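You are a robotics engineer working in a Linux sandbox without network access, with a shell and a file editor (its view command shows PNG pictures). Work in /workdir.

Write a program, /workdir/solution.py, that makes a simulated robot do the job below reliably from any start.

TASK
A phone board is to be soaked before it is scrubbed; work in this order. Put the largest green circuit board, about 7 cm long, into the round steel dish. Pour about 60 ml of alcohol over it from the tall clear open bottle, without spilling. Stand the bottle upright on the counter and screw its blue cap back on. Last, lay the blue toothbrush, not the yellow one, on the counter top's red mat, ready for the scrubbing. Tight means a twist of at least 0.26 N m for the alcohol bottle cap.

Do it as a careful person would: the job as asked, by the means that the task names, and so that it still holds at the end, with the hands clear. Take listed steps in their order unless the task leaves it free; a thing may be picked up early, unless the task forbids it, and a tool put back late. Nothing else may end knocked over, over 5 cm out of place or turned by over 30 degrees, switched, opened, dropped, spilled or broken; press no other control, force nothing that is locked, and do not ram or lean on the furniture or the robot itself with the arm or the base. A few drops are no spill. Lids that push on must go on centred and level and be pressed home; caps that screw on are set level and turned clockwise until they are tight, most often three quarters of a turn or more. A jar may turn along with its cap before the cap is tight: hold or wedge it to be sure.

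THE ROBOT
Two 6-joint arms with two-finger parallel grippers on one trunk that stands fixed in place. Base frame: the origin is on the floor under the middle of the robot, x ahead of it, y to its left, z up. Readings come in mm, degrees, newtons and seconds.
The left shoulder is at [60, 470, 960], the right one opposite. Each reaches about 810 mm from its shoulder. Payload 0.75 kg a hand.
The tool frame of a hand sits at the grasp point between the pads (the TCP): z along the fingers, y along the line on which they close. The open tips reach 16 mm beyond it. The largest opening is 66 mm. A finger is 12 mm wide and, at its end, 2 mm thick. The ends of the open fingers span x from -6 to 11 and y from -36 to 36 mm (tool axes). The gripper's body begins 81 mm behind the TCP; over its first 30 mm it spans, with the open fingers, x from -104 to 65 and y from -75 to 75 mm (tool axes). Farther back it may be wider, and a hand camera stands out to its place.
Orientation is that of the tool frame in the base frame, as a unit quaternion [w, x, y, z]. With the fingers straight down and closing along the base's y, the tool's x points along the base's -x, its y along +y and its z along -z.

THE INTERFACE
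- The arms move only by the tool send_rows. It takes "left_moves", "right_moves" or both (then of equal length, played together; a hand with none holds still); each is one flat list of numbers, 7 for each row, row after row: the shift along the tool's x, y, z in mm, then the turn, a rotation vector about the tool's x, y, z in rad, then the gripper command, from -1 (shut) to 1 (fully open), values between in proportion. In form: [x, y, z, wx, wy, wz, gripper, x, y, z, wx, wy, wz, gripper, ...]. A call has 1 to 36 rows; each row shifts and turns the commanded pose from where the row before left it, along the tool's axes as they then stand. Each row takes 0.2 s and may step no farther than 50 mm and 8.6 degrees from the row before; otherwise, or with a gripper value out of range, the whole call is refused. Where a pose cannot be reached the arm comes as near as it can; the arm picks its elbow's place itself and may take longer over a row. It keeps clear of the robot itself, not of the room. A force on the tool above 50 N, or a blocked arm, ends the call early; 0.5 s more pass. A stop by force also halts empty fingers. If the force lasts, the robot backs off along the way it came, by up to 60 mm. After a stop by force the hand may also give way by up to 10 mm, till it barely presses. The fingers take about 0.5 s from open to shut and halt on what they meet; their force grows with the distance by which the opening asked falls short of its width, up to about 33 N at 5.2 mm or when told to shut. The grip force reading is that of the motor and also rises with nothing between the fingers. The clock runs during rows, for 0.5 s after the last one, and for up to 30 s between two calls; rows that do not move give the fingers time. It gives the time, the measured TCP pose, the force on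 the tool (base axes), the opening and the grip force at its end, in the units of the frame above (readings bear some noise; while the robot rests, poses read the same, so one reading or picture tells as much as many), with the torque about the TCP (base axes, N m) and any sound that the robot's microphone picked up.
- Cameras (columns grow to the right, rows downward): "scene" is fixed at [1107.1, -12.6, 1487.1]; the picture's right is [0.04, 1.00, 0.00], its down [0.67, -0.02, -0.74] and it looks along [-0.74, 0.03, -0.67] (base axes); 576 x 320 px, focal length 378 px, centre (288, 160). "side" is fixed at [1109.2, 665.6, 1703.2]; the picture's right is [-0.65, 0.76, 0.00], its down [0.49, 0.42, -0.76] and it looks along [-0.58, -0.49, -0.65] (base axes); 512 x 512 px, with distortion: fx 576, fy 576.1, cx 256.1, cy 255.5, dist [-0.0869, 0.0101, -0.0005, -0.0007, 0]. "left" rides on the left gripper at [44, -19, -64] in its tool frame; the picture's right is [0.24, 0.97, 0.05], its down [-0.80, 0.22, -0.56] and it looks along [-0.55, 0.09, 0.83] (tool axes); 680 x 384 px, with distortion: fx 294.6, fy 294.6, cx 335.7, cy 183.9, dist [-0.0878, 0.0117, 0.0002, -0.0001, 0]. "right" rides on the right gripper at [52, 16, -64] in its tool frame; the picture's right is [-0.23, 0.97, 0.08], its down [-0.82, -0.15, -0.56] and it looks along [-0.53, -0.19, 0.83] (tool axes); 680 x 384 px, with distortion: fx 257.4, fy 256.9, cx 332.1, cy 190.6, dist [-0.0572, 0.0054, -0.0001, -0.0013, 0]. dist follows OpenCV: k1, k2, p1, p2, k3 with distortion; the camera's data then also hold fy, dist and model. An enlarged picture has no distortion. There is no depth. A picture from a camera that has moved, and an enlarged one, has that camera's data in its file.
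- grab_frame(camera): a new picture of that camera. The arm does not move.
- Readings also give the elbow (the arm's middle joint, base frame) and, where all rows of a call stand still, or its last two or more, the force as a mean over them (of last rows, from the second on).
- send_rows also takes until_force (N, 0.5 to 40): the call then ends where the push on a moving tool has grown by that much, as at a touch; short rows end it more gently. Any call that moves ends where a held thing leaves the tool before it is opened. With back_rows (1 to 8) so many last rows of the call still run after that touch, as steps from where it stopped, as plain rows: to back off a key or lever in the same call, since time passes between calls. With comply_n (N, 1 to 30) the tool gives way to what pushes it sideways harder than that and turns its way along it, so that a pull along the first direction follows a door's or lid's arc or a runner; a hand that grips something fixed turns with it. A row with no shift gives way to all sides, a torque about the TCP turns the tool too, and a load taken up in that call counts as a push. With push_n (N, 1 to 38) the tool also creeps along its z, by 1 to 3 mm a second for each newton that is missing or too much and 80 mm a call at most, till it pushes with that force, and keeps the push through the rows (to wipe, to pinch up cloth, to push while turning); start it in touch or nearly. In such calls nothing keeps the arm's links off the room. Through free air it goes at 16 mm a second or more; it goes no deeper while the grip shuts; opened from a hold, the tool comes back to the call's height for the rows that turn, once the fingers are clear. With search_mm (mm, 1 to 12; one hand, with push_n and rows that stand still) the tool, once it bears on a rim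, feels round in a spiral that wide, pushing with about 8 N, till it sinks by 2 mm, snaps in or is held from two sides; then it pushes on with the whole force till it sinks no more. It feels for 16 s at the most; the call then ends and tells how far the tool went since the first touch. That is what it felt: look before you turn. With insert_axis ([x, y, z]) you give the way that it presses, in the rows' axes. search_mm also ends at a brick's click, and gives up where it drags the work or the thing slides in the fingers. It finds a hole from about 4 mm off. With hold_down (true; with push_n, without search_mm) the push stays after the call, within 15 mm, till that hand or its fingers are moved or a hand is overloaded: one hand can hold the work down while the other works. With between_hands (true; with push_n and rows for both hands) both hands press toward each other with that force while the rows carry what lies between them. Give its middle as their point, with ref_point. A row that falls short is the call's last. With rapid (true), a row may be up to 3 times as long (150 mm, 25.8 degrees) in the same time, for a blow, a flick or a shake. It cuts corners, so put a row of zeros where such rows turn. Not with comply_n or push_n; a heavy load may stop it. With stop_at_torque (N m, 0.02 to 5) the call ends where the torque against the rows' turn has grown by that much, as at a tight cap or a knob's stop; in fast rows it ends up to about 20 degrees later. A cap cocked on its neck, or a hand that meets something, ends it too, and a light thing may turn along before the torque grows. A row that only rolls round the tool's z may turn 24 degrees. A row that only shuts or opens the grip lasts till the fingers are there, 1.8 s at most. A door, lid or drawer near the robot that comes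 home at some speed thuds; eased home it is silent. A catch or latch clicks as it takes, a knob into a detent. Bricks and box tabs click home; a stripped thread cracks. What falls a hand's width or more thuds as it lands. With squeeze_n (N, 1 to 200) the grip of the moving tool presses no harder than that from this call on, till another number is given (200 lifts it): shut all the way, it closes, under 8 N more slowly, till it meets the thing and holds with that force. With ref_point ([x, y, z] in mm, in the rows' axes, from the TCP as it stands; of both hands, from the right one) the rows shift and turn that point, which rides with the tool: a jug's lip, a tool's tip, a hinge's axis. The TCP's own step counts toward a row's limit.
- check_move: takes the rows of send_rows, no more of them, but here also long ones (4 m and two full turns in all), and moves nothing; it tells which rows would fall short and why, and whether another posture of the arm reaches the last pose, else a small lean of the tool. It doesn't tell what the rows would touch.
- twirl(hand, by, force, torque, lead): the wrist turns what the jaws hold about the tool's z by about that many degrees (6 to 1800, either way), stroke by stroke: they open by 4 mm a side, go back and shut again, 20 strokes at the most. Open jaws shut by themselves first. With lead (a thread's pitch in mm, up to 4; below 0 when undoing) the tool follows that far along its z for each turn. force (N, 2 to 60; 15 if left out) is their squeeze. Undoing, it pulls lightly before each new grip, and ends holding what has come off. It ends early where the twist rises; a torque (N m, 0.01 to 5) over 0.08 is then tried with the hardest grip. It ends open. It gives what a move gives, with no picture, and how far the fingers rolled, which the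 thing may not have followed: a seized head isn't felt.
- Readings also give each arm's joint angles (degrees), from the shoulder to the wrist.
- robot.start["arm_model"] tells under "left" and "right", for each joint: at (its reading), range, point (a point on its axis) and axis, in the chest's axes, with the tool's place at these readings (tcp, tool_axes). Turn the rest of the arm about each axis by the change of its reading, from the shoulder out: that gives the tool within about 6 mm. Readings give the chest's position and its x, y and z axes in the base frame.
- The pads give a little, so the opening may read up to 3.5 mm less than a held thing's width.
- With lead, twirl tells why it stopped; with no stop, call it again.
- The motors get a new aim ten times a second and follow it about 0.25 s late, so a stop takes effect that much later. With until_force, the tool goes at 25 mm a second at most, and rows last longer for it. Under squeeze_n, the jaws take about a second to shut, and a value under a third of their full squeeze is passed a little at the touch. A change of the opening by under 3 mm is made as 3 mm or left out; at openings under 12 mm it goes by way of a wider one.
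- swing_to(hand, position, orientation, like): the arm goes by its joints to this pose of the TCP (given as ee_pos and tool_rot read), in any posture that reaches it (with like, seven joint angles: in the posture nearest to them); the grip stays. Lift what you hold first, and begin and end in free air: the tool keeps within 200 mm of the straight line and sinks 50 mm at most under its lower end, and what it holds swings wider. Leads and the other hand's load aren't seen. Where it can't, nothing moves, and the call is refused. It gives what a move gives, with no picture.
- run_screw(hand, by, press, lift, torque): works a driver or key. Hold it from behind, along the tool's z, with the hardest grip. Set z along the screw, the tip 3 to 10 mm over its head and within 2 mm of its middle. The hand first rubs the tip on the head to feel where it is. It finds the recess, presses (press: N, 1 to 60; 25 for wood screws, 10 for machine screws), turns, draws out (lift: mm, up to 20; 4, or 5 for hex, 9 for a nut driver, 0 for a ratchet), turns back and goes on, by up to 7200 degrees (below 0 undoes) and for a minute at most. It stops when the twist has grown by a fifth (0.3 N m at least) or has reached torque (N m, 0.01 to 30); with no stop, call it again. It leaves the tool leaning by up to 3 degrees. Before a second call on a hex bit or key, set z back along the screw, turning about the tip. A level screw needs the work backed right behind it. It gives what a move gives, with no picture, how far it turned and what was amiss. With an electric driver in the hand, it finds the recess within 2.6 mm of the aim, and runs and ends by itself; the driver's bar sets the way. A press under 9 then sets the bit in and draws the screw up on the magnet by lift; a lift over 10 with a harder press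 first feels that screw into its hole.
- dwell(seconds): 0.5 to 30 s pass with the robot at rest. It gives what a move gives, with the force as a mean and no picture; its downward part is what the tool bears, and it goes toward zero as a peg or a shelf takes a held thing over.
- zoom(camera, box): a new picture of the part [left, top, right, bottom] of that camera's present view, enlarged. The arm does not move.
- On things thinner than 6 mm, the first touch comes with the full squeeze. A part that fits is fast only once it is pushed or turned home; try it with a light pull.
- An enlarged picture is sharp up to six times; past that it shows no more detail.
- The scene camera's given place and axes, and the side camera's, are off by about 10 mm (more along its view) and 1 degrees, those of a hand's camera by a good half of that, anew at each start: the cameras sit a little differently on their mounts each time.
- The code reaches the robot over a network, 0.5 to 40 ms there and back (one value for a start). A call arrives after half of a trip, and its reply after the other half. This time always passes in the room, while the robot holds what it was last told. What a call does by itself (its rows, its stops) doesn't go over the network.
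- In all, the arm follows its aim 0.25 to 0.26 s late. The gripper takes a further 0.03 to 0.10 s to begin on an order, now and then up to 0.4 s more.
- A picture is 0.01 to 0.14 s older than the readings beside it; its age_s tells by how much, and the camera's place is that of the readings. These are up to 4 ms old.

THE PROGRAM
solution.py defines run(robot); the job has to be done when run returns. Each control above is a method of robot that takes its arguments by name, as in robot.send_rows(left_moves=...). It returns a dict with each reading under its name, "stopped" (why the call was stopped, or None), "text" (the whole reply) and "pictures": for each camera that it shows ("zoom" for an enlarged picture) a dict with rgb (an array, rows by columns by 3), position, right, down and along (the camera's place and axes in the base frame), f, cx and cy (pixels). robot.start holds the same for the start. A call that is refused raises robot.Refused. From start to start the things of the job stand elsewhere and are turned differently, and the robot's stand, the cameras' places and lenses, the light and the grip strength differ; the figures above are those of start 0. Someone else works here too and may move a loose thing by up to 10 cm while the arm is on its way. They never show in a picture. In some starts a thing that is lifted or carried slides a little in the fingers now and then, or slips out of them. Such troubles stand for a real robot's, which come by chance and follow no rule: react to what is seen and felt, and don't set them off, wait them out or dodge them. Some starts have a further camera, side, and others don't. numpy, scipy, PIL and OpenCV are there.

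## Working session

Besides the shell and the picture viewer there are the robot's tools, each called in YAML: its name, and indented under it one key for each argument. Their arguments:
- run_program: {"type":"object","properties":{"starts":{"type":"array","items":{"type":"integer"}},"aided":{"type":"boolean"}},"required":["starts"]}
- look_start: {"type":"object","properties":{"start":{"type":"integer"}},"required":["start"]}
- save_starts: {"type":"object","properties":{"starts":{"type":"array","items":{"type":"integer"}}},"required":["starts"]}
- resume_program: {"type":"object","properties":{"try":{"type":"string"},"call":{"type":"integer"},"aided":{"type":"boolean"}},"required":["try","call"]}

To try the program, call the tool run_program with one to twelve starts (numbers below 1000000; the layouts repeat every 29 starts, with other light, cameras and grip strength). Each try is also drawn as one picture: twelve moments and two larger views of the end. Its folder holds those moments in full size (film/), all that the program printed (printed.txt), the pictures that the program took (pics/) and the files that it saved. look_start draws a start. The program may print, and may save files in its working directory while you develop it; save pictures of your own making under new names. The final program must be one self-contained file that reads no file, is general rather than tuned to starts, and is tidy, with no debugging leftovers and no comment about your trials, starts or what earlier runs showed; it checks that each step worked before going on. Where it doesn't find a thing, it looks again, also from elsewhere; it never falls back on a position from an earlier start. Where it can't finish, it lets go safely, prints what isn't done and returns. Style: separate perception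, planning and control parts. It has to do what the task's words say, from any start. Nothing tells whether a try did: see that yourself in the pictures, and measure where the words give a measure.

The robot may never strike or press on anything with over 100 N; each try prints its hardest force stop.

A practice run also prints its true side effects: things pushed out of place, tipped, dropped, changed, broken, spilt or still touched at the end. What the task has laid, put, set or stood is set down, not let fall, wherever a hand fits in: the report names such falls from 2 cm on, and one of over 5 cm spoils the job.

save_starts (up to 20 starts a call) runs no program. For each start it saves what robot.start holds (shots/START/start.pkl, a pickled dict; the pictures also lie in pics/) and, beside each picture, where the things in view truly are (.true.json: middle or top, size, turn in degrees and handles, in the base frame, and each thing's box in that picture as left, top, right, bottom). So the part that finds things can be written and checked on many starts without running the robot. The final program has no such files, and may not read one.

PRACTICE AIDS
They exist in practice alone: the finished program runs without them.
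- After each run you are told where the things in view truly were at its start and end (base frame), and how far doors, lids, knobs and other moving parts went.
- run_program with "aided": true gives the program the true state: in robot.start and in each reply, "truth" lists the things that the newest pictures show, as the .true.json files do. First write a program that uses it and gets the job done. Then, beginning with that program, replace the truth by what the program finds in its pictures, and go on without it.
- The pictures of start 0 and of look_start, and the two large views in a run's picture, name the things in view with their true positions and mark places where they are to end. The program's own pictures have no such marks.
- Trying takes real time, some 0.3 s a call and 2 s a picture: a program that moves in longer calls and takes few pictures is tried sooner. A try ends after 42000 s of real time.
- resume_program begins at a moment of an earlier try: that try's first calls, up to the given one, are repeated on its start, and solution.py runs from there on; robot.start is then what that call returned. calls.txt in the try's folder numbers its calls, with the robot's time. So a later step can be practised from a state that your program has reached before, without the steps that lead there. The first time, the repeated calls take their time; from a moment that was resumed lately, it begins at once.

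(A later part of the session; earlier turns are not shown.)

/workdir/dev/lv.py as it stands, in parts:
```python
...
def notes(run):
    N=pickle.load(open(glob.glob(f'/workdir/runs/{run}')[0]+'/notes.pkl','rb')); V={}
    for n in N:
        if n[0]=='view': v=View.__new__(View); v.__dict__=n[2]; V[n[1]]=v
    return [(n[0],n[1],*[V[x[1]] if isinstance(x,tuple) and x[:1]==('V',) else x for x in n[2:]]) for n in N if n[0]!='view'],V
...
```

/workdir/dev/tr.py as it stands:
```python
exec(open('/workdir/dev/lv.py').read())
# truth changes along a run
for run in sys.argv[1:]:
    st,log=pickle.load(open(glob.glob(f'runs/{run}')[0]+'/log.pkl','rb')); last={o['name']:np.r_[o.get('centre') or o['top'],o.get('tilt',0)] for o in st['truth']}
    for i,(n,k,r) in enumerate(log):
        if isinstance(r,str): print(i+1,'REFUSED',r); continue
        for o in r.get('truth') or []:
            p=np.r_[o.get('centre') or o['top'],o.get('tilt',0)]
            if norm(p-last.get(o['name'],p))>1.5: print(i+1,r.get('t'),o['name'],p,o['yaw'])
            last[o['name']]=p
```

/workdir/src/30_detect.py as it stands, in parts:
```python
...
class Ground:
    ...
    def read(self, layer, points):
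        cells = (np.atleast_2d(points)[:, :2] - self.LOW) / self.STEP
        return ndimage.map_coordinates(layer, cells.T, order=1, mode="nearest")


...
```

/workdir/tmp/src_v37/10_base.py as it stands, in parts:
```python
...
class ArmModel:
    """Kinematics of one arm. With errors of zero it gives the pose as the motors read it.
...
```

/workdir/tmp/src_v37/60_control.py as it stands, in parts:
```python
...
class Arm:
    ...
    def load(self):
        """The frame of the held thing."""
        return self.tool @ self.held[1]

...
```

run_program:
  starts: [120,125,131,130,132,133,134,135,136,137]
  aided: true

```text
start 120: the program ran to its end; ended at 445 s after 246 calls; force stops 0; side effects: none; picture: runs/038_start120/film.png
truly, at the start (base frame, mm): donor board middle [450.0, 180.0, 784.0], turned -161.0 degrees; steel wash dish middle [454.0, 6.0, 803.0], turned 53.0 degrees; alcohol bottle middle [373.0, -103.0, 856.0], turned -159.0 degrees; repair counter top [681.0, 102.0, 782.0], turned 85.0 degrees; old toothbrush middle [487.0, -399.0, 789.0], turned -115.0 degrees; red heat mat top [604.0, -133.0, 784.0], turned 86.0 degrees; alcohol bottle cap middle [389.0, -180.0, 790.0], turned 41.0 degrees; black glue tube middle [596.0, 62.0, 790.0], turned -95.0 degrees; black glue cap middle [599.0, 107.0, 795.0], turned -95.0 degrees; dispenser dish middle [609.0, -361.0, 881.0], slid to -0.0 (shut 0.0, open 5.0); cross screwdriver middle [670.0, 8.0, 838.0], turned 85.0 degrees
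truly, at the end (base frame, mm): donor board middle [452.0, 12.0, 788.0], turned 179.0 degrees; steel wash dish middle [454.0, 6.0, 803.0], turned 53.0 degrees; alcohol bottle middle [369.0, -72.0, 856.0], turned -162.0 degrees; repair counter top [681.0, 102.0, 782.0], turned 85.0 degrees; old toothbrush middle [599.0, -133.0, 791.0], turned -93.0 degrees; red heat mat top [604.0, -133.0, 784.0], turned 86.0 degrees; dispenser dish middle [609.0, -361.0, 881.0], slid to -0.0 (shut 0.0, open 5.0); hot-air station plug middle [595.0, -453.0, 815.0], turned 85.0 degrees; alcohol bottle cap middle [369.0, -72.0, 926.0], turned -77.0 degrees; sponge middle [525.0, -554.0, 799.0]; alcohol dispenser middle [609.0, -361.0, 827.0], turned 126.0 degrees; cell charger plug middle [658.0, 363.0, 815.0], turned 85.0 degrees; UV lamp plug middle [665.0, 451.0, 815.0], turned 85.0 degrees; screen warmer plug middle [650.0, 274.0, 815.0], turned 85.0 degrees; flux tub lid middle [653.0, -293.0, 812.0], turned 85.0 degrees; flux tub middle [653.0, -293.0, 798.0], turned 85.0 degrees
truly, parts that move: dispenser dish slides from 0 (shut) to 5 (open) mm: -0 at the start, -0 to -0 on the way, -0 at the end; sim tray drawer slides from 0 (shut) to 90 (open) mm: 0 at the start, 0 to 0 on the way, 0 at the end
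Trouble: the left arm stopped: stopped in row 4 (left hand): the held thing left the tool; the commanded pose is now the measured one.
Poured 60 ml.
Done.

start 125: the program ran to its end; ended at 299 s after 160 calls; force stops 0; side effects: none; picture: runs/038_start125/film.png
truly, at the start (base frame, mm): donor board middle [337.0, 173.0, 783.0], turned 160.0 degrees; steel wash dish middle [442.0, 118.0, 802.0], turned 89.0 degrees; alcohol bottle middle [514.0, -62.0, 855.0], turned -145.0 degrees; repair counter top [665.0, 81.0, 781.0], turned 89.0 degrees; old toothbrush middle [402.0, -349.0, 788.0], turned -86.0 degrees; red heat mat top [609.0, -161.0, 783.0], turned 89.0 degrees; alcohol bottle cap middle [374.0, -213.0, 789.0], turned 61.0 degrees; black glue cap middle [584.0, 81.0, 794.0], turned -91.0 degrees; black glue tube middle [583.0, 35.0, 788.0], turned -91.0 degrees; clear glue cap middle [619.0, 80.0, 794.0], turned -91.0 degrees; screen warmer plug middle [623.0, 251.0, 814.0], turned 89.0 degrees; clear glue tube middle [618.0, 35.0, 788.0], turned -91.0 degrees; hex screwdriver middle [662.0, 53.0, 831.0], turned 89.0 degrees; tripoint screwdriver middle [664.0, 35.0, 831.0], turned 89.0 degrees; star screwdriver middle [663.0, 12.0, 831.0], turned 89.0 degrees; cross screwdriver middle [661.0, -9.0, 831.0], turned 89.0 degrees
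truly, at the end (base frame, mm): donor board middle [504.0, 131.0, 787.0], turned -78.0 degrees; steel wash dish middle [509.0, 135.0, 802.0], turned 89.0 degrees; alcohol bottle middle [516.0, -65.0, 855.0], turned -146.0 degrees; repair counter top [665.0, 81.0, 781.0], turned 89.0 degrees; old toothbrush middle [402.0, -349.0, 788.0], turned -86.0 degrees; red heat mat top [609.0, -161.0, 783.0], turned 89.0 degrees; alcohol bottle cap middle [374.0, -213.0, 789.0], turned 61.0 degrees; dispenser dish middle [640.0, -393.0, 879.0], slid to -0.0 (shut 0.0, open 5.0); cell charger plug middle [625.0, 340.0, 814.0], turned 89.0 degrees; hot-air station plug middle [617.0, -478.0, 814.0], turned 89.0 degrees; sponge middle [540.0, -574.0, 797.0]; alcohol dispenser middle [640.0, -393.0, 826.0], turned 93.0 degrees; screen warmer plug middle [623.0, 251.0, 814.0], turned 89.0 degrees; flux tub lid middle [662.0, -314.0, 811.0], turned 85.0 degrees; flux tub middle [662.0, -314.0, 797.0], turned 85.0 degrees
truly, parts that move: dispenser dish slides from 0 (shut) to 5 (open) mm: -0 at the start, -0 to -0 on the way, -0 at the end; motor drawer slides from 0 (shut) to 90 (open) mm: 0 at the start, 0 to 0 on the way, 0 at the end
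Trouble: the dish isn't where it was.
Trouble: the right camera finds no place to look from.
Trouble: the right camera finds no place to look from.
Trouble: the right camera finds no place to look from.
Trouble: the right camera finds no place to look from.
Trouble: the right camera finds no place to look from.
Trouble: the right camera finds no place to look from.
Trouble: the right camera finds no place to look from.
Trouble: the right camera finds no place to look from.
Not done: pour the alcohol over it; stand the bottle on the counter; screw its cap on; lay the blue toothbrush on the mat.

start 131: the program ran to its end; ended at 411 s after 206 calls; force stops 0; side effects: none; picture: runs/038_start131/film.png
truly, at the start (base frame, mm): donor board middle [473.0, 249.0, 782.0], turned -53.0 degrees; steel wash dish middle [394.0, -22.0, 801.0], turned -47.0 degrees; alcohol bottle middle [489.0, -159.0, 854.0], turned 66.0 degrees; repair counter top [704.0, 105.0, 780.0], turned 87.0 degrees; old toothbrush middle [472.0, -413.0, 787.0], turned -119.0 degrees; red heat mat top [617.0, -140.0, 782.0], turned 91.0 degrees; alcohol bottle cap middle [421.0, -173.0, 788.0], turned 57.0 degrees; dispenser dish middle [651.0, -361.0, 878.0], slid to -0.0 (shut 0.0, open 5.0); black glue cap middle [622.0, 102.0, 791.0], turned -93.0 degrees; black glue tube middle [621.0, 62.0, 786.0], turned -93.0 degrees
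truly, at the end (base frame, mm): donor board middle [403.0, -25.0, 786.0], turned 47.0 degrees; steel wash dish middle [394.0, -22.0, 801.0], turned -47.0 degrees; alcohol bottle middle [486.0, -115.0, 854.0], turned 75.0 degrees; repair counter top [704.0, 105.0, 780.0], turned 87.0 degrees; old toothbrush middle [472.0, -413.0, 787.0], turned -119.0 degrees; red heat mat top [617.0, -140.0, 782.0], turned 91.0 degrees; cell charger plug middle [671.0, 365.0, 813.0], turned 87.0 degrees; UV lamp plug middle [675.0, 453.0, 813.0], turned 87.0 degrees; screen warmer plug middle [667.0, 276.0, 813.0], turned 87.0 degrees; dispenser dish middle [651.0, -361.0, 878.0], slid to -0.0 (shut 0.0, open 5.0)
truly, parts that move: dispenser dish slides from 0 (shut) to 5 (open) mm: -0 at the start, -0 to -0 on the way, -0 at the end; shield drawer slides from 0 (shut) to 90 (open) mm: 0 at the start, 0 to 0 on the way, 0 at the end; sim tray drawer slides from 0 (shut) to 90 (open) mm: 0 at the start, 0 to 0 on the way, 0 at the end
Poured 61 ml.
Trouble: the cap isn't where it was.
Trouble: the right hand is far from where it should be.
Trouble: the right hand is far from where it should be.
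Trouble: the right hand is far from where it should be.
Trouble: the right hand is far from where it should be.
Trouble: the right hand is far from where it should be.
Trouble: the right hand is far from where it should be.
Trouble: the right hand is far from where it should be.
Not done: screw its cap on; lay the blue toothbrush on the mat.

start 130: the program ran to its end; ended at 449 s after 239 calls; force stops 0; side effects: none; picture: runs/038_start130/film.png
truly, at the start (base frame, mm): donor board middle [366.0, 77.0, 789.0], turned 97.0 degrees; steel wash dish middle [451.0, 150.0, 809.0], turned -109.0 degrees; alcohol bottle middle [488.0, -63.0, 862.0], turned 82.0 degrees; repair counter top [634.0, 113.0, 788.0], turned 92.0 degrees; old toothbrush middle [461.0, -316.0, 795.0], turned -2.0 degrees; red heat mat top [588.0, -131.0, 789.0], turned 92.0 degrees; alcohol bottle cap middle [357.0, -181.0, 796.0], turned 150.0 degrees; dispenser dish middle [624.0, -369.0, 886.0], slid to -0.0 (shut 0.0, open 5.0); flux tub lid middle [647.0, -282.0, 818.0], turned 109.0 degrees; alcohol dispenser middle [624.0, -369.0, 833.0], turned 127.0 degrees; flux tub middle [647.0, -282.0, 804.0], turned 109.0 degrees; toothbrush middle [649.0, -131.0, 797.0], turned 93.0 degrees; black glue cap middle [552.0, 104.0, 799.0], turned -88.0 degrees; black glue tube middle [554.0, 64.0, 794.0], turned -88.0 degrees; cross screwdriver middle [633.0, 23.0, 838.0], turned 92.0 degrees; hot-air station plug middle [609.0, -448.0, 820.0], turned 92.0 degrees
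truly, at the end (base frame, mm): donor board middle [457.0, 153.0, 793.0], turned 99.0 degrees; steel wash dish middle [451.0, 150.0, 809.0], turned -109.0 degrees; alcohol bottle middle [392.0, -73.0, 862.0], turned 63.0 degrees; repair counter top [634.0, 113.0, 788.0], turned 92.0 degrees; old toothbrush middle [582.0, -132.0, 797.0], turned 93.0 degrees; red heat mat top [585.0, -131.0, 789.0], turned 92.0 degrees; dispenser dish middle [624.0, -369.0, 886.0], slid to -0.0 (shut 0.0, open 5.0); cell charger plug middle [582.0, 370.0, 820.0], turned 92.0 degrees; UV lamp plug middle [580.0, 458.0, 820.0], turned 92.0 degrees; alcohol bottle cap middle [392.0, -73.0, 931.0], turned 59.0 degrees; screen warmer plug middle [585.0, 281.0, 820.0], turned 92.0 degrees; hot-air station plug middle [609.0, -448.0, 820.0], turned 92.0 degrees; sponge middle [548.0, -525.0, 804.0]; alcohol dispenser middle [624.0, -369.0, 833.0], turned 127.0 degrees; cell charger cord middle [657.0, 384.0, 808.0]; flux tub lid middle [647.0, -282.0, 818.0], turned 109.0 degrees
truly, parts that move: dispenser dish slides from 0 (shut) to 5 (open) mm: -0 at the start, -0 to -0 on the way, -0 at the end
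Poured 63 ml.
Trouble: the brush isn't where it was.
Done.

start 132: the program ran to its end; ended at 425 s after 223 calls; force stops 0; side effects: none; picture: runs/038_start132/film.png
truly, at the start (base frame, mm): donor board middle [315.0, 349.0, 785.0], turned -30.0 degrees; steel wash dish middle [431.0, 157.0, 805.0], turned 53.0 degrees; alcohol bottle middle [365.0, -9.0, 857.0], turned -32.0 degrees; repair counter top [620.0, 238.0, 784.0], turned 96.0 degrees; old toothbrush middle [416.0, -211.0, 791.0], turned 143.0 degrees; red heat mat top [565.0, -15.0, 785.0], turned 83.0 degrees; alcohol bottle cap middle [387.0, -98.0, 791.0], turned 93.0 degrees; black glue tube middle [544.0, 182.0, 790.0], turned -84.0 degrees; black glue cap middle [539.0, 225.0, 796.0], turned -84.0 degrees; star screwdriver middle [625.0, 169.0, 840.0], turned 96.0 degrees; cross screwdriver middle [627.0, 143.0, 840.0], turned 96.0 degrees; hex screwdriver middle [620.0, 213.0, 840.0], turned 96.0 degrees; clear glue tube middle [579.0, 186.0, 790.0], turned -84.0 degrees; clear glue cap middle [574.0, 229.0, 796.0], turned -84.0 degrees; tripoint screwdriver middle [625.0, 193.0, 840.0], turned 96.0 degrees; dispenser dish middle [643.0, -237.0, 882.0], slid to -0.0 (shut 0.0, open 5.0)
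truly, at the end (base frame, mm): donor board middle [433.0, 148.0, 789.0], turned -28.0 degrees; steel wash dish middle [431.0, 157.0, 805.0], turned 53.0 degrees; alcohol bottle middle [337.0, 21.0, 857.0], turned -33.0 degrees; repair counter top [620.0, 238.0, 784.0], turned 96.0 degrees; old toothbrush middle [563.0, -16.0, 793.0], turned -96.0 degrees; red heat mat top [569.0, -15.0, 785.0], turned 84.0 degrees; screen warmer plug middle [557.0, 401.0, 816.0], turned 96.0 degrees; cell charger plug middle [547.0, 489.0, 816.0], turned 96.0 degrees; earpiece drawer middle [546.0, 671.0, 947.0], slid to -0.0 (shut 0.0, open 90.0); UV lamp plug middle [537.0, 577.0, 816.0], turned 96.0 degrees; sponge middle [579.0, -416.0, 800.0]; motor drawer middle [546.0, 671.0, 898.0], slid to -0.0 (shut 0.0, open 90.0); dispenser dish middle [643.0, -237.0, 882.0], slid to -0.0 (shut 0.0, open 5.0); black glue cap middle [539.0, 225.0, 796.0], turned -84.0 degrees; hot-air station plug middle [643.0, -323.0, 816.0], turned 96.0 degrees; alcohol bottle cap middle [337.0, 21.0, 927.0], turned -31.0 degrees
truly, parts that move: dispenser dish slides from 0 (shut) to 5 (open) mm: -0 at the start, -0 to -0 on the way, -0 at the end; earpiece drawer slides from 0 (shut) to 90 (open) mm: -0 at the start, -0 to -0 on the way, -0 at the end; motor drawer slides from 0 (shut) to 90 (open) mm: -0 at the start, -0 to -0 on the way, -0 at the end
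Poured 60 ml.
Done.

start 133: the program ran to its end; ended at 452 s after 244 calls; force stops 0; side effects: none; picture: runs/038_start133/film.png
truly, at the start (base frame, mm): donor board middle [425.0, 243.0, 790.0], turned -52.0 degrees; steel wash dish middle [452.0, 136.0, 809.0], turned 118.0 degrees; alcohol bottle middle [489.0, -182.0, 862.0], turned 95.0 degrees; repair counter top [684.0, 68.0, 788.0], turned 86.0 degrees; old toothbrush middle [484.0, -361.0, 795.0], turned 172.0 degrees; red heat mat top [604.0, -170.0, 790.0], turned 85.0 degrees; alcohol bottle cap middle [376.0, -218.0, 796.0], turned 35.0 degrees; black glue cap middle [602.0, 67.0, 799.0], turned -94.0 degrees; black glue tube middle [599.0, 27.0, 794.0], turned -94.0 degrees; dispenser dish middle [627.0, -401.0, 886.0], slid to -0.0 (shut 0.0, open 5.0); clear glue cap middle [637.0, 65.0, 799.0], turned -94.0 degrees; screen warmer plug middle [653.0, 240.0, 821.0], turned 86.0 degrees; clear glue tube middle [634.0, 25.0, 794.0], turned -94.0 degrees; hex screwdriver middle [679.0, 43.0, 842.0], turned 86.0 degrees; tripoint screwdriver middle [681.0, 23.0, 842.0], turned 86.0 degrees; star screwdriver middle [679.0, 1.0, 842.0], turned 86.0 degrees
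truly, at the end (base frame, mm): donor board middle [450.0, 129.0, 794.0], turned -50.0 degrees; steel wash dish middle [452.0, 136.0, 809.0], turned 118.0 degrees; alcohol bottle middle [377.0, -100.0, 862.0], turned 119.0 degrees; repair counter top [684.0, 68.0, 788.0], turned 86.0 degrees; old toothbrush middle [601.0, -175.0, 797.0], turned -93.0 degrees; red heat mat top [604.0, -170.0, 790.0], turned 85.0 degrees; alcohol bottle cap middle [377.0, -100.0, 931.0], turned -73.0 degrees; dispenser dish middle [627.0, -401.0, 886.0], slid to -0.0 (shut 0.0, open 5.0); hot-air station plug middle [603.0, -487.0, 821.0], turned 86.0 degrees; alcohol dispenser middle [627.0, -401.0, 833.0], turned 93.0 degrees; earpiece drawer middle [692.0, 508.0, 952.0], slid to 0.0 (shut 0.0, open 90.0); sponge middle [572.0, -593.0, 804.0]; cell charger plug middle [659.0, 329.0, 821.0], turned 86.0 degrees; UV lamp plug middle [666.0, 417.0, 821.0], turned 86.0 degrees; motor drawer middle [692.0, 508.0, 903.0], slid to 0.0 (shut 0.0, open 90.0); flux tub lid middle [660.0, -327.0, 818.0], turned 86.0 degrees
truly, parts that move: dispenser dish slides from 0 (shut) to 5 (open) mm: -0 at the start, -0 to -0 on the way, -0 at the end; earpiece drawer slides from 0 (shut) to 90 (open) mm: 0 at the start, 0 to 0 on the way, 0 at the end; motor drawer slides from 0 (shut) to 90 (open) mm: 0 at the start, 0 to 0 on the way, 0 at the end; shield drawer slides from 0 (shut) to 90 (open) mm: 0 at the start, 0 to 0 on the way, 0 at the end; sim tray drawer slides from 0 (shut) to 90 (open) mm: 0 at the start, 0 to 0 on the way, 0 at the end; memory drawer slides from 0 (shut) to 90 (open) mm: -0 at the start, -0 to -0 on the way, -0 at the end
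Poured 56 ml.
Trouble: the brush isn't where it was.
Done.

start 134: the program ran to its end; ended at 440 s after 243 calls; force stops 0; side effects: none; picture: runs/038_start134/film.png
truly, at the start (base frame, mm): donor board middle [357.0, 161.0, 783.0], turned -128.0 degrees; steel wash dish middle [430.0, 68.0, 803.0], turned 3.0 degrees; alcohol bottle middle [482.0, -121.0, 855.0], turned 88.0 degrees; repair counter top [678.0, 128.0, 782.0], turned 94.0 degrees; old toothbrush middle [573.0, -284.0, 789.0], turned -89.0 degrees; red heat mat top [638.0, -110.0, 783.0], turned 98.0 degrees; alcohol bottle cap middle [429.0, -185.0, 789.0], turned 132.0 degrees; black glue cap middle [597.0, 114.0, 793.0], turned -86.0 degrees; black glue tube middle [600.0, 75.0, 788.0], turned -86.0 degrees; clear glue cap middle [632.0, 117.0, 793.0], turned -86.0 degrees
truly, at the end (base frame, mm): donor board middle [423.0, 68.0, 787.0], turned -128.0 degrees; steel wash dish middle [430.0, 68.0, 803.0], turned 3.0 degrees; alcohol bottle middle [408.0, -76.0, 855.0], turned 29.0 degrees; repair counter top [678.0, 128.0, 782.0], turned 94.0 degrees; old toothbrush middle [636.0, -109.0, 791.0], turned -82.0 degrees; red heat mat top [638.0, -110.0, 783.0], turned 98.0 degrees; alcohol bottle cap middle [408.0, -76.0, 925.0], turned 1.0 degrees; cell charger plug middle [614.0, 382.0, 814.0], turned 94.0 degrees; UV lamp plug middle [607.0, 470.0, 814.0], turned 94.0 degrees; screen warmer plug middle [621.0, 293.0, 814.0], turned 94.0 degrees; dispenser dish middle [687.0, -348.0, 880.0], slid to -0.0 (shut 0.0, open 5.0); sponge middle [616.0, -519.0, 798.0]; hot-air station plug middle [680.0, -433.0, 814.0], turned 94.0 degrees; sim tray drawer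 middle [619.0, 564.0, 798.0], slid to 0.0 (shut 0.0, open 90.0); alcohol dispenser middle [687.0, -348.0, 826.0], turned 52.0 degrees
truly, parts that move: sim tray drawer slides from 0 (shut) to 90 (open) mm: 0 at the start, 0 to 0 on the way, 0 at the end; dispenser dish slides from 0 (shut) to 5 (open) mm: -0 at the start, -0 to -0 on the way, -0 at the end
Poured 56 ml.
Done.

start 135: the program ran to its end; ended at 923 s after 541 calls; force stops 0; side effects: none; picture: runs/038_start135/film.png
truly, at the start (base frame, mm): donor board middle [374.0, 221.0, 781.0], turned -13.0 degrees; steel wash dish middle [457.0, 26.0, 800.0], turned -141.0 degrees; alcohol bottle middle [477.0, -84.0, 853.0], turned 176.0 degrees; repair counter top [634.0, 129.0, 779.0], turned 89.0 degrees; old toothbrush middle [354.0, -338.0, 786.0], turned -129.0 degrees; red heat mat top [580.0, -113.0, 781.0], turned 89.0 degrees; alcohol bottle cap middle [355.0, -176.0, 787.0], turned 126.0 degrees; black glue tube middle [552.0, 83.0, 786.0], turned -91.0 degrees; black glue cap middle [553.0, 128.0, 792.0], turned -91.0 degrees; clear glue tube middle [587.0, 82.0, 786.0], turned -91.0 degrees; star screwdriver middle [631.0, 61.0, 831.0], turned 89.0 degrees; clear glue cap middle [588.0, 127.0, 792.0], turned -91.0 degrees; cross screwdriver middle [631.0, 37.0, 831.0], turned 89.0 degrees; tripoint screwdriver middle [631.0, 83.0, 831.0], turned 89.0 degrees; hex screwdriver middle [631.0, 102.0, 831.0], turned 89.0 degrees; dispenser dish middle [607.0, -353.0, 878.0], slid to -0.0 (shut 0.0, open 5.0)
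truly, at the end (base frame, mm): donor board middle [464.0, 27.0, 785.0], turned 70.0 degrees; steel wash dish middle [457.0, 26.0, 800.0], turned -141.0 degrees; alcohol bottle middle [346.0, -56.0, 853.0], turned 179.0 degrees; repair counter top [634.0, 129.0, 779.0], turned 89.0 degrees; old toothbrush middle [575.0, -112.0, 788.0], turned -90.0 degrees; red heat mat top [579.0, -112.0, 781.0], turned 89.0 degrees; dispenser dish middle [607.0, -353.0, 878.0], slid to -0.0 (shut 0.0, open 5.0); hot-air station plug middle [589.0, -431.0, 812.0], turned 89.0 degrees; sponge middle [530.0, -519.0, 795.0]; cell charger plug middle [592.0, 387.0, 812.0], turned 89.0 degrees; alcohol dispenser middle [607.0, -353.0, 824.0], turned 77.0 degrees; screen warmer plug middle [592.0, 298.0, 812.0], turned 89.0 degrees; alcohol bottle cap middle [346.0, -56.0, 923.0], turned 12.0 degrees; flux tub lid middle [629.0, -266.0, 809.0], turned 110.0 degrees; flux tub middle [629.0, -266.0, 795.0], turned 110.0 degrees; cell charger cord middle [667.0, 399.0, 800.0]
truly, parts that move: dispenser dish slides from 0 (shut) to 5 (open) mm: -0 at the start, -0 to -0 on the way, -0 at the end; motor drawer slides from 0 (shut) to 90 (open) mm: 0 at the start, 0 to 0 on the way, 0 at the end; shield drawer slides from 0 (shut) to 90 (open) mm: 0 at the start, 0 to 0 on the way, 0 at the end; earpiece drawer slides from 0 (shut) to 90 (open) mm: -0 at the start, -0 to -0 on the way, -0 at the end
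Trouble: the left hand missed the board.
Trouble: the board isn't where it was.
Trouble: the left arm stopped: stopped in row 5 (left hand): the held thing left the tool; the commanded pose is now the measured one.
Poured 59 ml.
Trouble: the brush isn't on the mat.
Trouble: the brush isn't on the mat.
Trouble: the brush isn't on the mat.
Trouble: the brush isn't on the mat.
Trouble: the brush isn't on the mat.
Trouble: the brush isn't on the mat.
Trouble: the brush isn't on the mat.
Trouble: the brush isn't on the mat.
Not done: lay the blue toothbrush on the mat.

start 136: the program ran to its end; ended at 493 s after 251 calls; force stops 0; side effects: none; picture: runs/038_start136/film.png
truly, at the start (base frame, mm): donor board middle [288.0, 423.0, 783.0], turned -93.0 degrees; steel wash dish middle [405.0, 216.0, 803.0], turned 39.0 degrees; alcohol bottle middle [366.0, 4.0, 856.0], turned 177.0 degrees; repair counter top [623.0, 229.0, 782.0], turned 96.0 degrees; old toothbrush middle [445.0, -275.0, 789.0], turned -165.0 degrees; red heat mat top [588.0, -11.0, 784.0], turned 94.0 degrees; alcohol bottle cap middle [367.0, -91.0, 790.0], turned 53.0 degrees; black glue cap middle [542.0, 216.0, 794.0], turned -84.0 degrees; dispenser dish middle [649.0, -252.0, 880.0], slid to -0.0 (shut 0.0, open 5.0); black glue tube middle [547.0, 174.0, 788.0], turned -84.0 degrees; screen warmer plug middle [562.0, 392.0, 815.0], turned 96.0 degrees; hex screwdriver middle [623.0, 200.0, 831.0], turned 96.0 degrees; clear glue cap middle [577.0, 219.0, 794.0], turned -84.0 degrees; tripoint screwdriver middle [627.0, 182.0, 831.0], turned 96.0 degrees; flux tub lid middle [666.0, -164.0, 812.0], turned 100.0 degrees; toothbrush middle [649.0, -8.0,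 791.0], turned 95.0 degrees
truly, at the end (base frame, mm): donor board middle [398.0, 211.0, 787.0], turned -89.0 degrees; steel wash dish middle [405.0, 216.0, 803.0], turned 39.0 degrees; alcohol bottle middle [364.0, -196.0, 856.0], turned 172.0 degrees; repair counter top [623.0, 229.0, 782.0], turned 96.0 degrees; old toothbrush middle [587.0, -13.0, 791.0], turned 94.0 degrees; red heat mat top [587.0, -12.0, 784.0], turned 94.0 degrees; alcohol bottle cap middle [364.0, -196.0, 925.0], turned -81.0 degrees; screen warmer plug middle [562.0, 392.0, 815.0], turned 96.0 degrees; cell charger plug middle [553.0, 481.0, 815.0], turned 96.0 degrees; UV lamp plug middle [544.0, 569.0, 815.0], turned 96.0 degrees; sponge middle [583.0, -440.0, 798.0]; dispenser dish middle [649.0, -252.0, 880.0], slid to -0.0 (shut 0.0, open 5.0); hot-air station plug middle [640.0, -332.0, 815.0], turned 96.0 degrees; black glue cap middle [542.0, 216.0, 794.0], turned -84.0 degrees; cell charger cord middle [626.0, 501.0, 802.0]; clear glue cap middle [577.0, 219.0, 794.0], turned -84.0 degrees
truly, parts that move: dispenser dish slides from 0 (shut) to 5 (open) mm: -0 at the start, -0 to -0 on the way, -0 at the end; sprung contact pins slides from 0 (shut) to 3 (open) mm: -0 at the start, -0 to -0 on the way, -0 at the end
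Trouble: the left hand missed the board.
Poured 61 ml.
Done.

start 137: the program ran to its end; ended at 410 s after 223 calls; force stops 0; side effects: none; picture: runs/038_start137/film.png
truly, at the start (base frame, mm): donor board middle [410.0, 194.0, 776.0], turned 96.0 degrees; steel wash dish middle [454.0, 71.0, 796.0], turned 65.0 degrees; alcohol bottle middle [317.0, -79.0, 848.0], turned 29.0 degrees; repair counter top [623.0, 127.0, 775.0], turned 90.0 degrees; old toothbrush middle [400.0, -235.0, 782.0], turned -93.0 degrees; red heat mat top [573.0, -116.0, 776.0], turned 90.0 degrees; alcohol bottle cap middle [347.0, -180.0, 782.0], turned 83.0 degrees; black glue cap middle [542.0, 124.0, 787.0], turned -90.0 degrees; black glue tube middle [542.0, 79.0, 782.0], turned -90.0 degrees; hex screwdriver middle [620.0, 103.0, 831.0], turned 90.0 degrees; clear glue cap middle [577.0, 124.0, 787.0], turned -90.0 degrees; tripoint screwdriver middle [623.0, 82.0, 831.0], turned 90.0 degrees; star screwdriver middle [624.0, 59.0, 831.0], turned 90.0 degrees; clear glue tube middle [577.0, 80.0, 782.0], turned -90.0 degrees; cross screwdriver middle [621.0, 34.0, 831.0], turned 90.0 degrees; screwdriver block middle [622.0, 69.0, 796.0], turned 90.0 degrees
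truly, at the end (base frame, mm): donor board middle [461.0, 73.0, 780.0], turned 100.0 degrees; steel wash dish middle [454.0, 71.0, 796.0], turned 65.0 degrees; alcohol bottle middle [330.0, -68.0, 848.0], turned 24.0 degrees; repair counter top [623.0, 127.0, 775.0], turned 90.0 degrees; old toothbrush middle [567.0, -116.0, 784.0], turned -88.0 degrees; red heat mat top [571.0, -117.0, 776.0], turned 90.0 degrees; dispenser dish middle [593.0, -347.0, 873.0], slid to -0.0 (shut 0.0, open 5.0); earpiece drawer middle [595.0, 566.0, 938.0], slid to 0.0 (shut 0.0, open 90.0); cell charger plug middle [577.0, 385.0, 807.0], turned 90.0 degrees; motor drawer middle [595.0, 566.0, 889.0], slid to 0.0 (shut 0.0, open 90.0); UV lamp plug middle [576.0, 473.0, 807.0], turned 90.0 degrees; hot-air station plug middle [588.0, -433.0, 807.0], turned 90.0 degrees; sponge middle [512.0, -537.0, 791.0]; alcohol bottle cap middle [330.0, -68.0, 918.0], turned -32.0 degrees; screen warmer plug middle [577.0, 296.0, 807.0], turned 90.0 degrees; alcohol dispenser middle [593.0, -347.0, 819.0], turned 120.0 degrees
truly, parts that move: earpiece drawer slides from 0 (shut) to 90 (open) mm: 0 at the start, 0 to 0 on the way, 0 at the end; motor drawer slides from 0 (shut) to 90 (open) mm: 0 at the start, 0 to 0 on the way, 0 at the end; shield drawer slides from 0 (shut) to 90 (open) mm: 0 at the start, 0 to 0 on the way, 0 at the end; dispenser dish slides from 0 (shut) to 5 (open) mm: -0 at the start, -0 to -0 on the way, -0 at the end; sim tray drawer slides from 0 (shut) to 90 (open) mm: 0 at the start, 0 to 0 on the way, 0 at the end
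Poured 58 ml.
Done.
```

```bash
cd /workdir; for s in 125 131; do echo "== $s"; grep -vE "fingers bottle|touch|locate .* 24 " runs/038_start$s/notes.txt | cut -c1-130 | tail -32; done; python dev/tr.py 038_start131 | tail -8
```

```text
== 125
0 0 step survey 
52 92.3 calibrated 0.23 271
52 92.3 step put_board_in_dish 
55 121.4 confirm board 0.20 0.97 [-0.1 -0.1  1.5] 4.14 V55
60 130.2 creep 0 [-0.4 -0.2  0.6] 0.07
65 137.3 hold board 7.70
68 142.0 confirm dish inf 0.11 [-3.5 -1.2  0. ] 0.00 V68
68 142.0 TROUBLE the dish isn't where it was Trouble
76 161.6 locate dish 2 0.56 0.98 [502.6 137.8 783.7] 0.00
79 171.9 confirm dish inf 0.97 [-0.2 -0.5  0. ] 0.00 V79
82 176.6 creep 0 [ 0.6 -0.9  1. ] 0.32
83 176.6 confirm dish inf 1.00 [0.1 0.2 0. ] 0.00 V83
84 179.6 lowered [ 1.  -0.9  1.2] 15.77 
84 179.6 true [-4. -5. -6.] 16 0
89 186.2 confirm dish inf 0.95 [ 0.8 -0.4  0. ] 0.00 V89
89 186.2 in dish V89
89 186.2 share edge 0.77 V89
89 186.2 step pour_alcohol 
90 189.5 stand 22.53 16
92 198.1 confirm bottle inf 0.97 [-0.2  0.7 -0.4] 0.00 V92
94 199.9 confirm bottle inf 0.94 [ 0.  -0.1  0.3] 0.00 V94
97 204.6 creep 0 [0.4 0.9 0.3] 0.37
98 206.6 hold bottle 53.30
103 217.7 TROUBLE the right camera finds no place to look from Trouble
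109 224.8 TROUBLE the right camera finds no place to look from Trouble
115 231.9 TROUBLE the right camera finds no place to look from Trouble
121 239.0 TROUBLE the right camera finds no place to look from Trouble
127 246.0 TROUBLE the right camera finds no place to look from Trouble
133 253.1 TROUBLE the right camera finds no place to look from Trouble
139 260.1 TROUBLE the right camera finds no place to look from Trouble
145 267.2 TROUBLE the right camera finds no place to look from Trouble
153 284.6 creep 0 [ 0.1 -0.1 -0.8] 0.34
== 131
115 235.2 level V115 [ 432.7 -103.5  792.7]
115 235.2 wall 0.93 86.20 98.03 1.33 1.26 
115 235.2 POURED 118.72 96.01 98.03 89.74 10.00 
115 235.2 step stand_bottle 
117 239.9 stand 127.87 16
123 251.4 creep 0 [ 0.2 -0.4  0.2] 0.12
130 260.6 confirm bottle inf 0.95 [ 0.4  0.5 -0.4] 0.00 V130
130 260.6 step screw_cap_on 
134 266.6 confirm cap -1.35 0.00 [-16. -16.   0.] 0.00 V134
134 266.6 TROUBLE the cap isn't where it was Trouble
142 279.5 locate cap 2 0.97 1.00 [ 412.5 -171.6  779.1] 0.00
146 293.1 confirm cap 0.64 1.00 [-0.5  0.1  0. ] 0.00 V146
148 294.9 confirm cap 0.64 1.00 [ 0.1 -0.   0. ] 0.00 V148
148 294.9 TROUBLE the right hand is far from where it should be Trouble
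155 310.5 confirm cap 0.64 1.00 [-0.2 -0.   0. ] 0.00 V155
157 312.3 confirm cap 0.63 1.00 [0.3 0.2 0. ] 0.00 V157
157 312.3 TROUBLE the right hand is far from where it should be Trouble
164 328.0 confirm cap 0.64 1.00 [-0.3 -0.1  0. ] 0.00 V164
166 329.8 confirm cap 0.64 1.00 [ 0.2 -0.1  0. ] 0.00 V166
166 329.8 TROUBLE the right hand is far from where it should be Trouble
173 345.8 confirm cap 0.64 1.00 [-0.3 -0.1  0. ] 0.00 V173
175 347.6 confirm cap 0.63 1.00 [0.4 0.  0. ] 0.00 V175
175 347.6 TROUBLE the right hand is far from where it should be Trouble
182 363.8 confirm cap 0.64 1.00 [0.  0.3 0. ] 0.00 V182
184 365.5 confirm cap 0.64 1.00 [-0.4 -0.3  0. ] 0.00 V184
184 365.5 TROUBLE the right hand is far from where it should be Trouble
191 381.7 confirm cap 0.64 1.00 [0.3 0.1 0. ] 0.00 V191
193 383.5 confirm cap 0.64 1.00 [ 0.3 -0.3  0. ] 0.00 V193
193 383.5 TROUBLE the right hand is far from where it should be Trouble
200 399.5 confirm cap 0.64 1.00 [-0.7  0.3  0. ] 0.00 V200
202 401.3 confirm cap 0.64 1.00 [ 0.3 -0.1  0. ] 0.00 V202
202 401.3 TROUBLE the right hand is far from where it should be Trouble
111 225.3 alcohol bottle [438. -99. 851.  90.] 30.0
112 230.1 alcohol bottle [440. -99. 850.  75.] 38.0
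113 235.2 alcohol bottle [ 443. -105.  868.    0.] 59.0
118 245.2 alcohol bottle [ 487. -118.  869.    0.] 75.0
121 248.4 alcohol bottle [ 488. -123.  863.    1.] 74.0
122 249.9 alcohol bottle [ 486. -118.  862.    0.] 75.0
123 251.4 alcohol bottle [ 486. -116.  862.    0.] 75.0
124 252.9 alcohol bottle [ 486. -115.  855.    0.] 75.0
```

```bash
cd /workdir && for s in 135 136 120; do echo "== $s"; sed -n '/step put_board/,/step pour/p' runs/038_start$s/notes.txt | cut -c1-110; python dev/tr.py 038_start$s | grep donor | head -6; done; grep -h " red " runs/03[78]_start*/notes.txt | awk '{printf "%s/%s ",$4,$5}'; cat dev/sv.py
```

```text
== 135
52 91.8 step put_board_in_dish 
55 119.0 confirm board 0.32 0.96 [ 0.2 -1.   1.9] 0.69 V55
60 127.6 creep 0 [0.9 0.3 0.3] 0.25
61 129.2 touch 0 [ 0.4  1.  -0.1] 5.80
62 130.5 touch 2 [ 0.7  0.9 -2. ] 6.70
63 131.8 touch 4 [ 0.8  0.8 -2.1] 11.60
64 133.1 touch 6 [ 0.9  0.8 -2.1] 17.10
66 136.2 hold board 0.00
66 136.2 TROUBLE the left hand missed the board Trouble
73 145.6 confirm board -0.06 0.15 [-14.5   5.1  -0.4] 179.77 V73
73 145.6 TROUBLE the board isn't where it was Trouble
81 159.8 locate board 2 0.78 1.00 [310.2 203.  778.7] -12.00
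84 167.1 confirm board 0.35 0.95 [-0.9 -0.9  1.6] 0.63 V84
89 177.5 creep 0 [0.7 0.1 0.8] 0.10
90 179.1 touch 0 [ 0.9 -0.4  0.5] 8.30
91 180.4 touch 2 [ 0.7  0.  -0.8] 9.20
92 181.7 touch 4 [ 1.2 -0.5 -0.8] 15.90
94 184.8 hold board 7.80
96 188.8 TROUBLE the left arm stopped: stopped in row 5 (left hand): the held thing left the tool; the command
106 202.8 confirm dish inf 1.00 [ 0.7 -0.4  0. ] 0.00 V106
106 202.8 in dish V106
106 202.8 share edge 0.00 V106
111 212.3 locate board 2 0.87 1.00 [318.4 182.9 778.7] -6.00
114 218.4 confirm board 0.30 0.96 [-1.8 -0.7  1.9] 2.47 V114
119 228.9 creep 0 [ 0.6  0.2 -0.5] 0.19
120 230.5 touch 0 [ 0.4 -0.2  0.7] 5.80
121 231.8 touch 2 [ 0.3 -0.5 -1.1] 6.20
122 233.1 touch 4 [ 0.4 -0.8 -1.2] 13.40
124 236.2 hold board 7.60
127 242.7 confirm dish inf 1.00 [-0.6 -0.2  0. ] 0.00 V127
130 247.3 creep 0 [-0.5  0.7 -1.7] 0.19
131 247.3 confirm dish inf 0.85 [0.2 0.3 0. ] 0.00 V131
132 250.3 lowered [-0.3 -0.2  1.5] 16.11 
132 250.3 true [ 8.  1. -6.] 16 0
137 257.6 confirm dish inf 1.00 [0.5 0.6 0. ] 0.00 V137
137 257.6 in dish V137
137 257.6 share edge 0.76 V137
137 257.6 step pour_alcohol 
57 123.1 donor board [315. 202. 781.   0.] -12.0
95 186.7 donor board [315. 201. 806.   0.] -14.0
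96 188.8 donor board [322. 182. 781.   0.] -3.0
125 238.1 donor board [322. 182. 806.   0.] -5.0
126 242.7 donor board [467.  27. 855.  16.] 69.0
128 244.3 donor board [472.  32. 851.  15.] 69.0
== 136
52 92.5 step put_board_in_dish 
55 120.8 confirm board 0.31 0.94 [-0.8  0.9  1.6] 2.70 V55
60 129.6 creep 0 [ 0.5 -0.4  0.9] 0.19
61 130.9 touch 0 [-0.4  0.5  0. ] 8.30
62 132.3 touch 2 [ 0.2  0.3 -1.3] 14.90
63 133.6 touch 4 [ 0.5  0.4 -1.4] 24.00
65 140.9 hold board 11.00
65 140.9 TROUBLE the left hand missed the board Trouble
72 151.1 confirm board 0.29 0.93 [-1.5 -0.4 -0.1] 0.73 V72
77 161.6 creep 0 [-0.4  0.6 -0.7] 0.50
78 162.9 touch 0 [-0.   0.4 -0.2] 8.00
79 164.3 touch 2 [ 0.5  0.4 -1.4] 17.30
80 165.7 touch 4 [ 0.7  0.5 -1.4] 28.00
82 168.7 hold board 7.60
85 174.7 confirm dish inf 1.00 [-0.2  0.4  0. ] 0.00 V85
88 179.4 creep 0 [-0.2 -0.5  0.8] 0.26
89 179.4 confirm dish inf 1.00 [ 0.1 -0.1  0. ] 0.00 V89
90 182.4 lowered [ 0.  -1.1 -0.2] 15.92 
90 182.4 true [-7. -5. -7.] 15 0
95 190.6 confirm dish inf 0.97 [ 1.2 -0.5  0. ] 0.00 V95
95 190.6 in dish V95
95 190.6 share edge 0.73 V95
95 190.6 step pour_alcohol 
68 145.7 donor board [286. 422. 783.   0.] -92.0
83 170.7 donor board [285. 421. 807.   0.] -91.0
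84 174.7 donor board [399. 214. 854.  16.] -89.0
86 176.3 donor board [401. 213. 846.  16.] -88.0
87 177.8 donor board [399. 212. 842.  16.] -88.0
88 179.4 donor board [398. 211. 838.  16.] -89.0
== 120
52 93.0 step put_board_in_dish 
55 119.8 confirm board 0.19 0.95 [ 0.6 -2.   0.4] 1.21 V55
62 131.6 creep 1 [ 0.7  0.4 -1.3] 0.12
63 132.9 touch 0 [-0.5  0.4 -0. ] 4.40
64 134.3 touch 2 [ 0.1 -0.2 -0. ] 5.90
65 135.7 touch 4 [ 0.7 -0.6 -0.7] 9.10
66 137.0 touch 6 [ 0.8 -0.6 -0.8] 13.40
68 139.8 TROUBLE the left arm stopped: stopped in row 4 (left hand): the held thing left the tool; the command
78 151.9 confirm board 0.20 0.94 [ 1.  -1.7 -0.1] 1.12 V78
83 162.4 creep 0 [-0.2 -0.2 -0. ] 0.16
84 163.7 touch 0 [-0.6 -0.1  0.5] 5.60
85 165.1 touch 2 [ 0.8 -1.3  0.4] 9.60
87 168.2 hold board 7.80
90 173.5 confirm dish inf 1.00 [0.3 0.3 0. ] 0.00 V90
93 178.3 creep 0 [-0.3  1.  -2.7] 0.43
94 178.3 confirm dish inf 1.00 [-0.  0.  0.] 0.00 V94
95 181.3 lowered [ 0.7  0.  -0.1] 15.95 
95 181.3 true [-3.  6. -6.] 16 0
100 188.2 confirm dish inf 1.00 [-0.5 -0.4  0. ] 0.00 V100
100 188.2 in dish V100
100 188.2 share edge 0.74 V100
100 188.2 step pour_alcohol 
88 170.1 donor board [454. 177. 811.   3.] -163.0
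89 173.5 donor board [449.  14. 851.  18.] 179.0
91 175.2 donor board [445.   9. 850.  18.] 178.0
92 176.7 donor board [448.  10. 840.  18.] 178.0
93 178.3 donor board [451.  14. 835.  18.] 179.0
95 181.3 donor board [451.  12. 797.  16.] 179.0
1.00/211 1.00/970 1.00/195 1.00/970 1.00/124 1.00/970 1.00/118 1.00/947 1.00/204 1.00/922 1.00/112 1.00/919 1.00/159 1.00/928 0.97/224 1.00/970 1.00/128 1.00/970 1.00/127 1.00/961 1.00/135 1.00/899 1.00/103 1.00/970 1.00/97 0.99/776 0.62/180 0.72/938 0.75/970 0.66/212 0.71/956 0.75/970 0.66/204 0.72/942 0.71/970 0.60/197 0.70/953 0.75/970 0.61/199 0.75/953 0.74/970 0.63/232 0.71/956 0.76/970 0.63/230 0.71/955 0.72/970 0.63/238 0.72/964 1.00/280 1.00/970 1.00/189 1.00/937 exec(open('/workdir/dev/lv.py').read())
# show views: cols scale run:n,n run:tag ...
ims=[]
for a in sys.argv[3:]:
    run,w=a.split(':')
    for d in sorted(glob.glob('runs/'+run)):
        N,V=notes(d[5:])
        for x in w.split(','):
            for v in ([V[int(x)]] if x.isdigit() else list(V.values())[int(x):] if x[0]=='-' else [y for n in N if n[0]==x for y in n if isinstance(y,View)]):
                im=big(v,float(sys.argv[2])).copy(); cv2.putText(im,f'{d[14:]}:{v.n}',(4,16),0,.5,(255,255,0),2); ims.append(im)
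show(ims,int(sys.argv[1]))
```

```bash
cd /workdir && export OMP_NUM_THREADS=1; python dev/sv.py 2 0.9 038_start135:-1 038_start137:-1 038_start131:134,148
```

```text
(no output)
```

View /workdir/tmp/m.png

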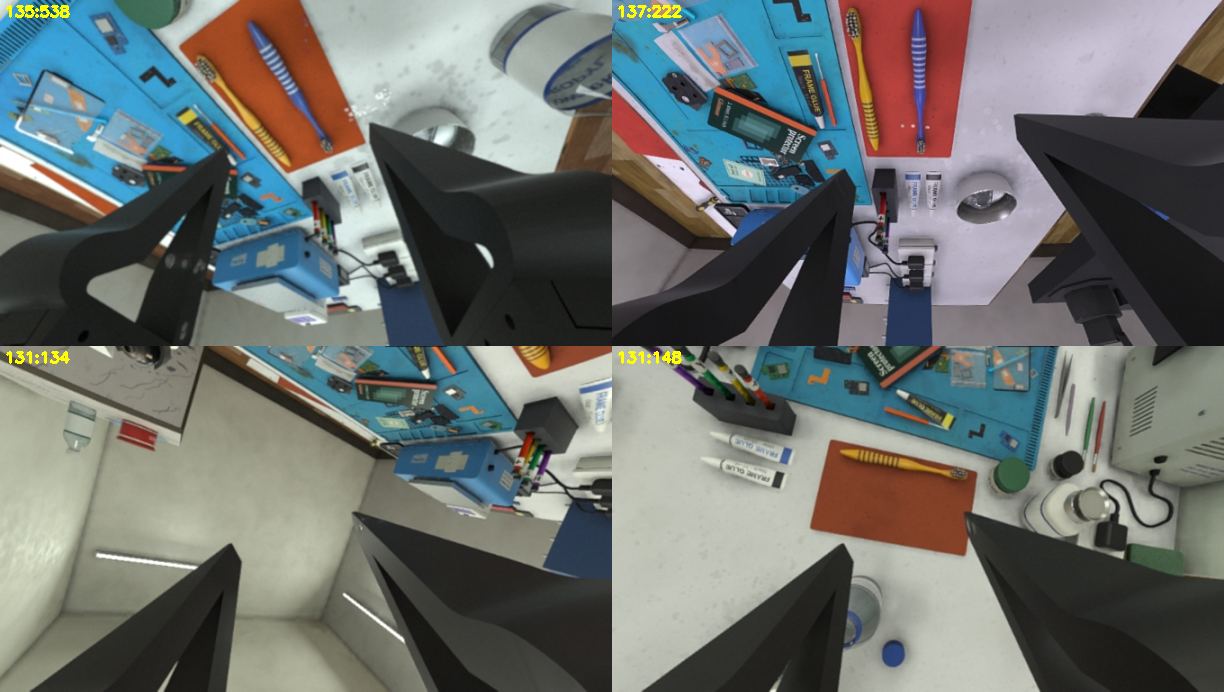

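```bash
cd /workdir && export OMP_NUM_THREADS=1; cat > tmp/q.py <<'E'
exec(open('dev/lv.py').read())
np.set_printoptions(precision=0)
N,V=notes('038_start131'); st,log=pickle.load(open('runs/038_start131/log.pkl','rb'))
print(ArmModel(st,'right').limits.T)
for n in N:
    if n[0]=='sent' and 127<=n[1]<=160:
        name,k,r=log[n[1]-1]; rows=len(k.get('left_moves') or k.get('right_moves'))//7
        print(n[1],n[2],rows,'aim',n[3],'q',n[4],' / '.join(l for l in r['text'].split('\n') if not l.startswith(('left','right','chest','truth','t:')))[:330])
for i in range(127,160):
    if log[i][0] not in('send_rows','grab_frame'): print(i+1,log[i][0],log[i][2] if isinstance(log[i][2],str) else '')
E
python tmp/q.py
```

```text
[[-175. -104.    2. -175. -105. -175.]
 [ 175.   70.  178.  175.  126.  175.]]
127 right 2 aim [ 27.  38. 103. -72. -51.  40.] q [ 27.  39. 104. -73. -51.  40.] 
128 right 3 aim [ 27.  38. 103. -72. -51.  40.] q [ 27.  39. 104. -73. -51.  40.] 
129 right 11 aim [ 18.  31. 115. -78. -57.  36.] q [ 18.  33. 115. -78. -57.  36.] 
131 right 25 aim [ 15. -14.  97.  -3.  93. -38.] q [ 17.   6. 107. -73.  -1.  37.] 
132 right 3 aim [ 15. -14.  97.  -3.  93. -38.] q [ 17.   6. 107. -72.  -0.  37.] 
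133 right 22 aim [  41.   29.   88.   -3.   60. -152.] q [ 17.   6. 107. -73.  -0.  37.] 
137 right 22 aim [ 15. -14.  98.  -3.  93. -38.] q [ 71. -19. 125. -73.  49. 175.] 
138 right 3 aim [ 15. -14.  98.  -3.  93. -38.] q [ 72. -19. 125. -73.  50. 176.] 
139 right 23 aim [ 65. -10. 114. -27.  56. 164.] q [ 69. -19. 124. -71.  47. 176.] 
141 right 14 aim [ 17. -23. 131.  35.  44. 152.] q [ 12. -26. 120.  52.  39. 111.] 
143 right 32 aim [ 15. -13.  97.  -3.  93. -38.] q [ 18. -26.  91. -10.  75. -48.] 
144 right 3 aim [ 15. -13.  97.  -3.  93. -38.] q [ 18. -26.  91. -10.  75. -48.] 
145 right 22 aim [  41.   29.   88.   -3.   60. -152.] q [  44.   21.   69.  -28.   58. -156.] 
147 right 6 aim [  41.   32.   90.   -3.   55. -152.] q [  42.   25.   69.  -28.   55. -157.] 
151 right 22 aim [ 15. -14.  98.  -3.  93. -38.] q [ 18. -26.  92. -10.  74. -49.] 
152 right 3 aim [ 15. -14.  98.  -3.  93. -38.] q [ 17. -26.  92.  -9.  74. -49.] 
153 right 3 aim [ 15. -14.  98.  -3.  93. -38.] q [ 17. -26.  92. -10.  74. -49.] 
154 right 22 aim [  41.   29.   88.   -3.   60. -152.] q [  44.   21.   69.  -28.   58. -157.] 
156 right 6 aim [  41.   32.   90.   -3.   55. -152.] q [  42.   25.   69.  -28.   54. -157.] 
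160 right 22 aim [ 15. -14.  98.  -3.  93. -38.] q [ 17. -26.  92.  -9.  73. -49.] 
135 dwell 
136 dwell 
149 dwell 
150 dwell 
158 dwell 
159 dwell 
```

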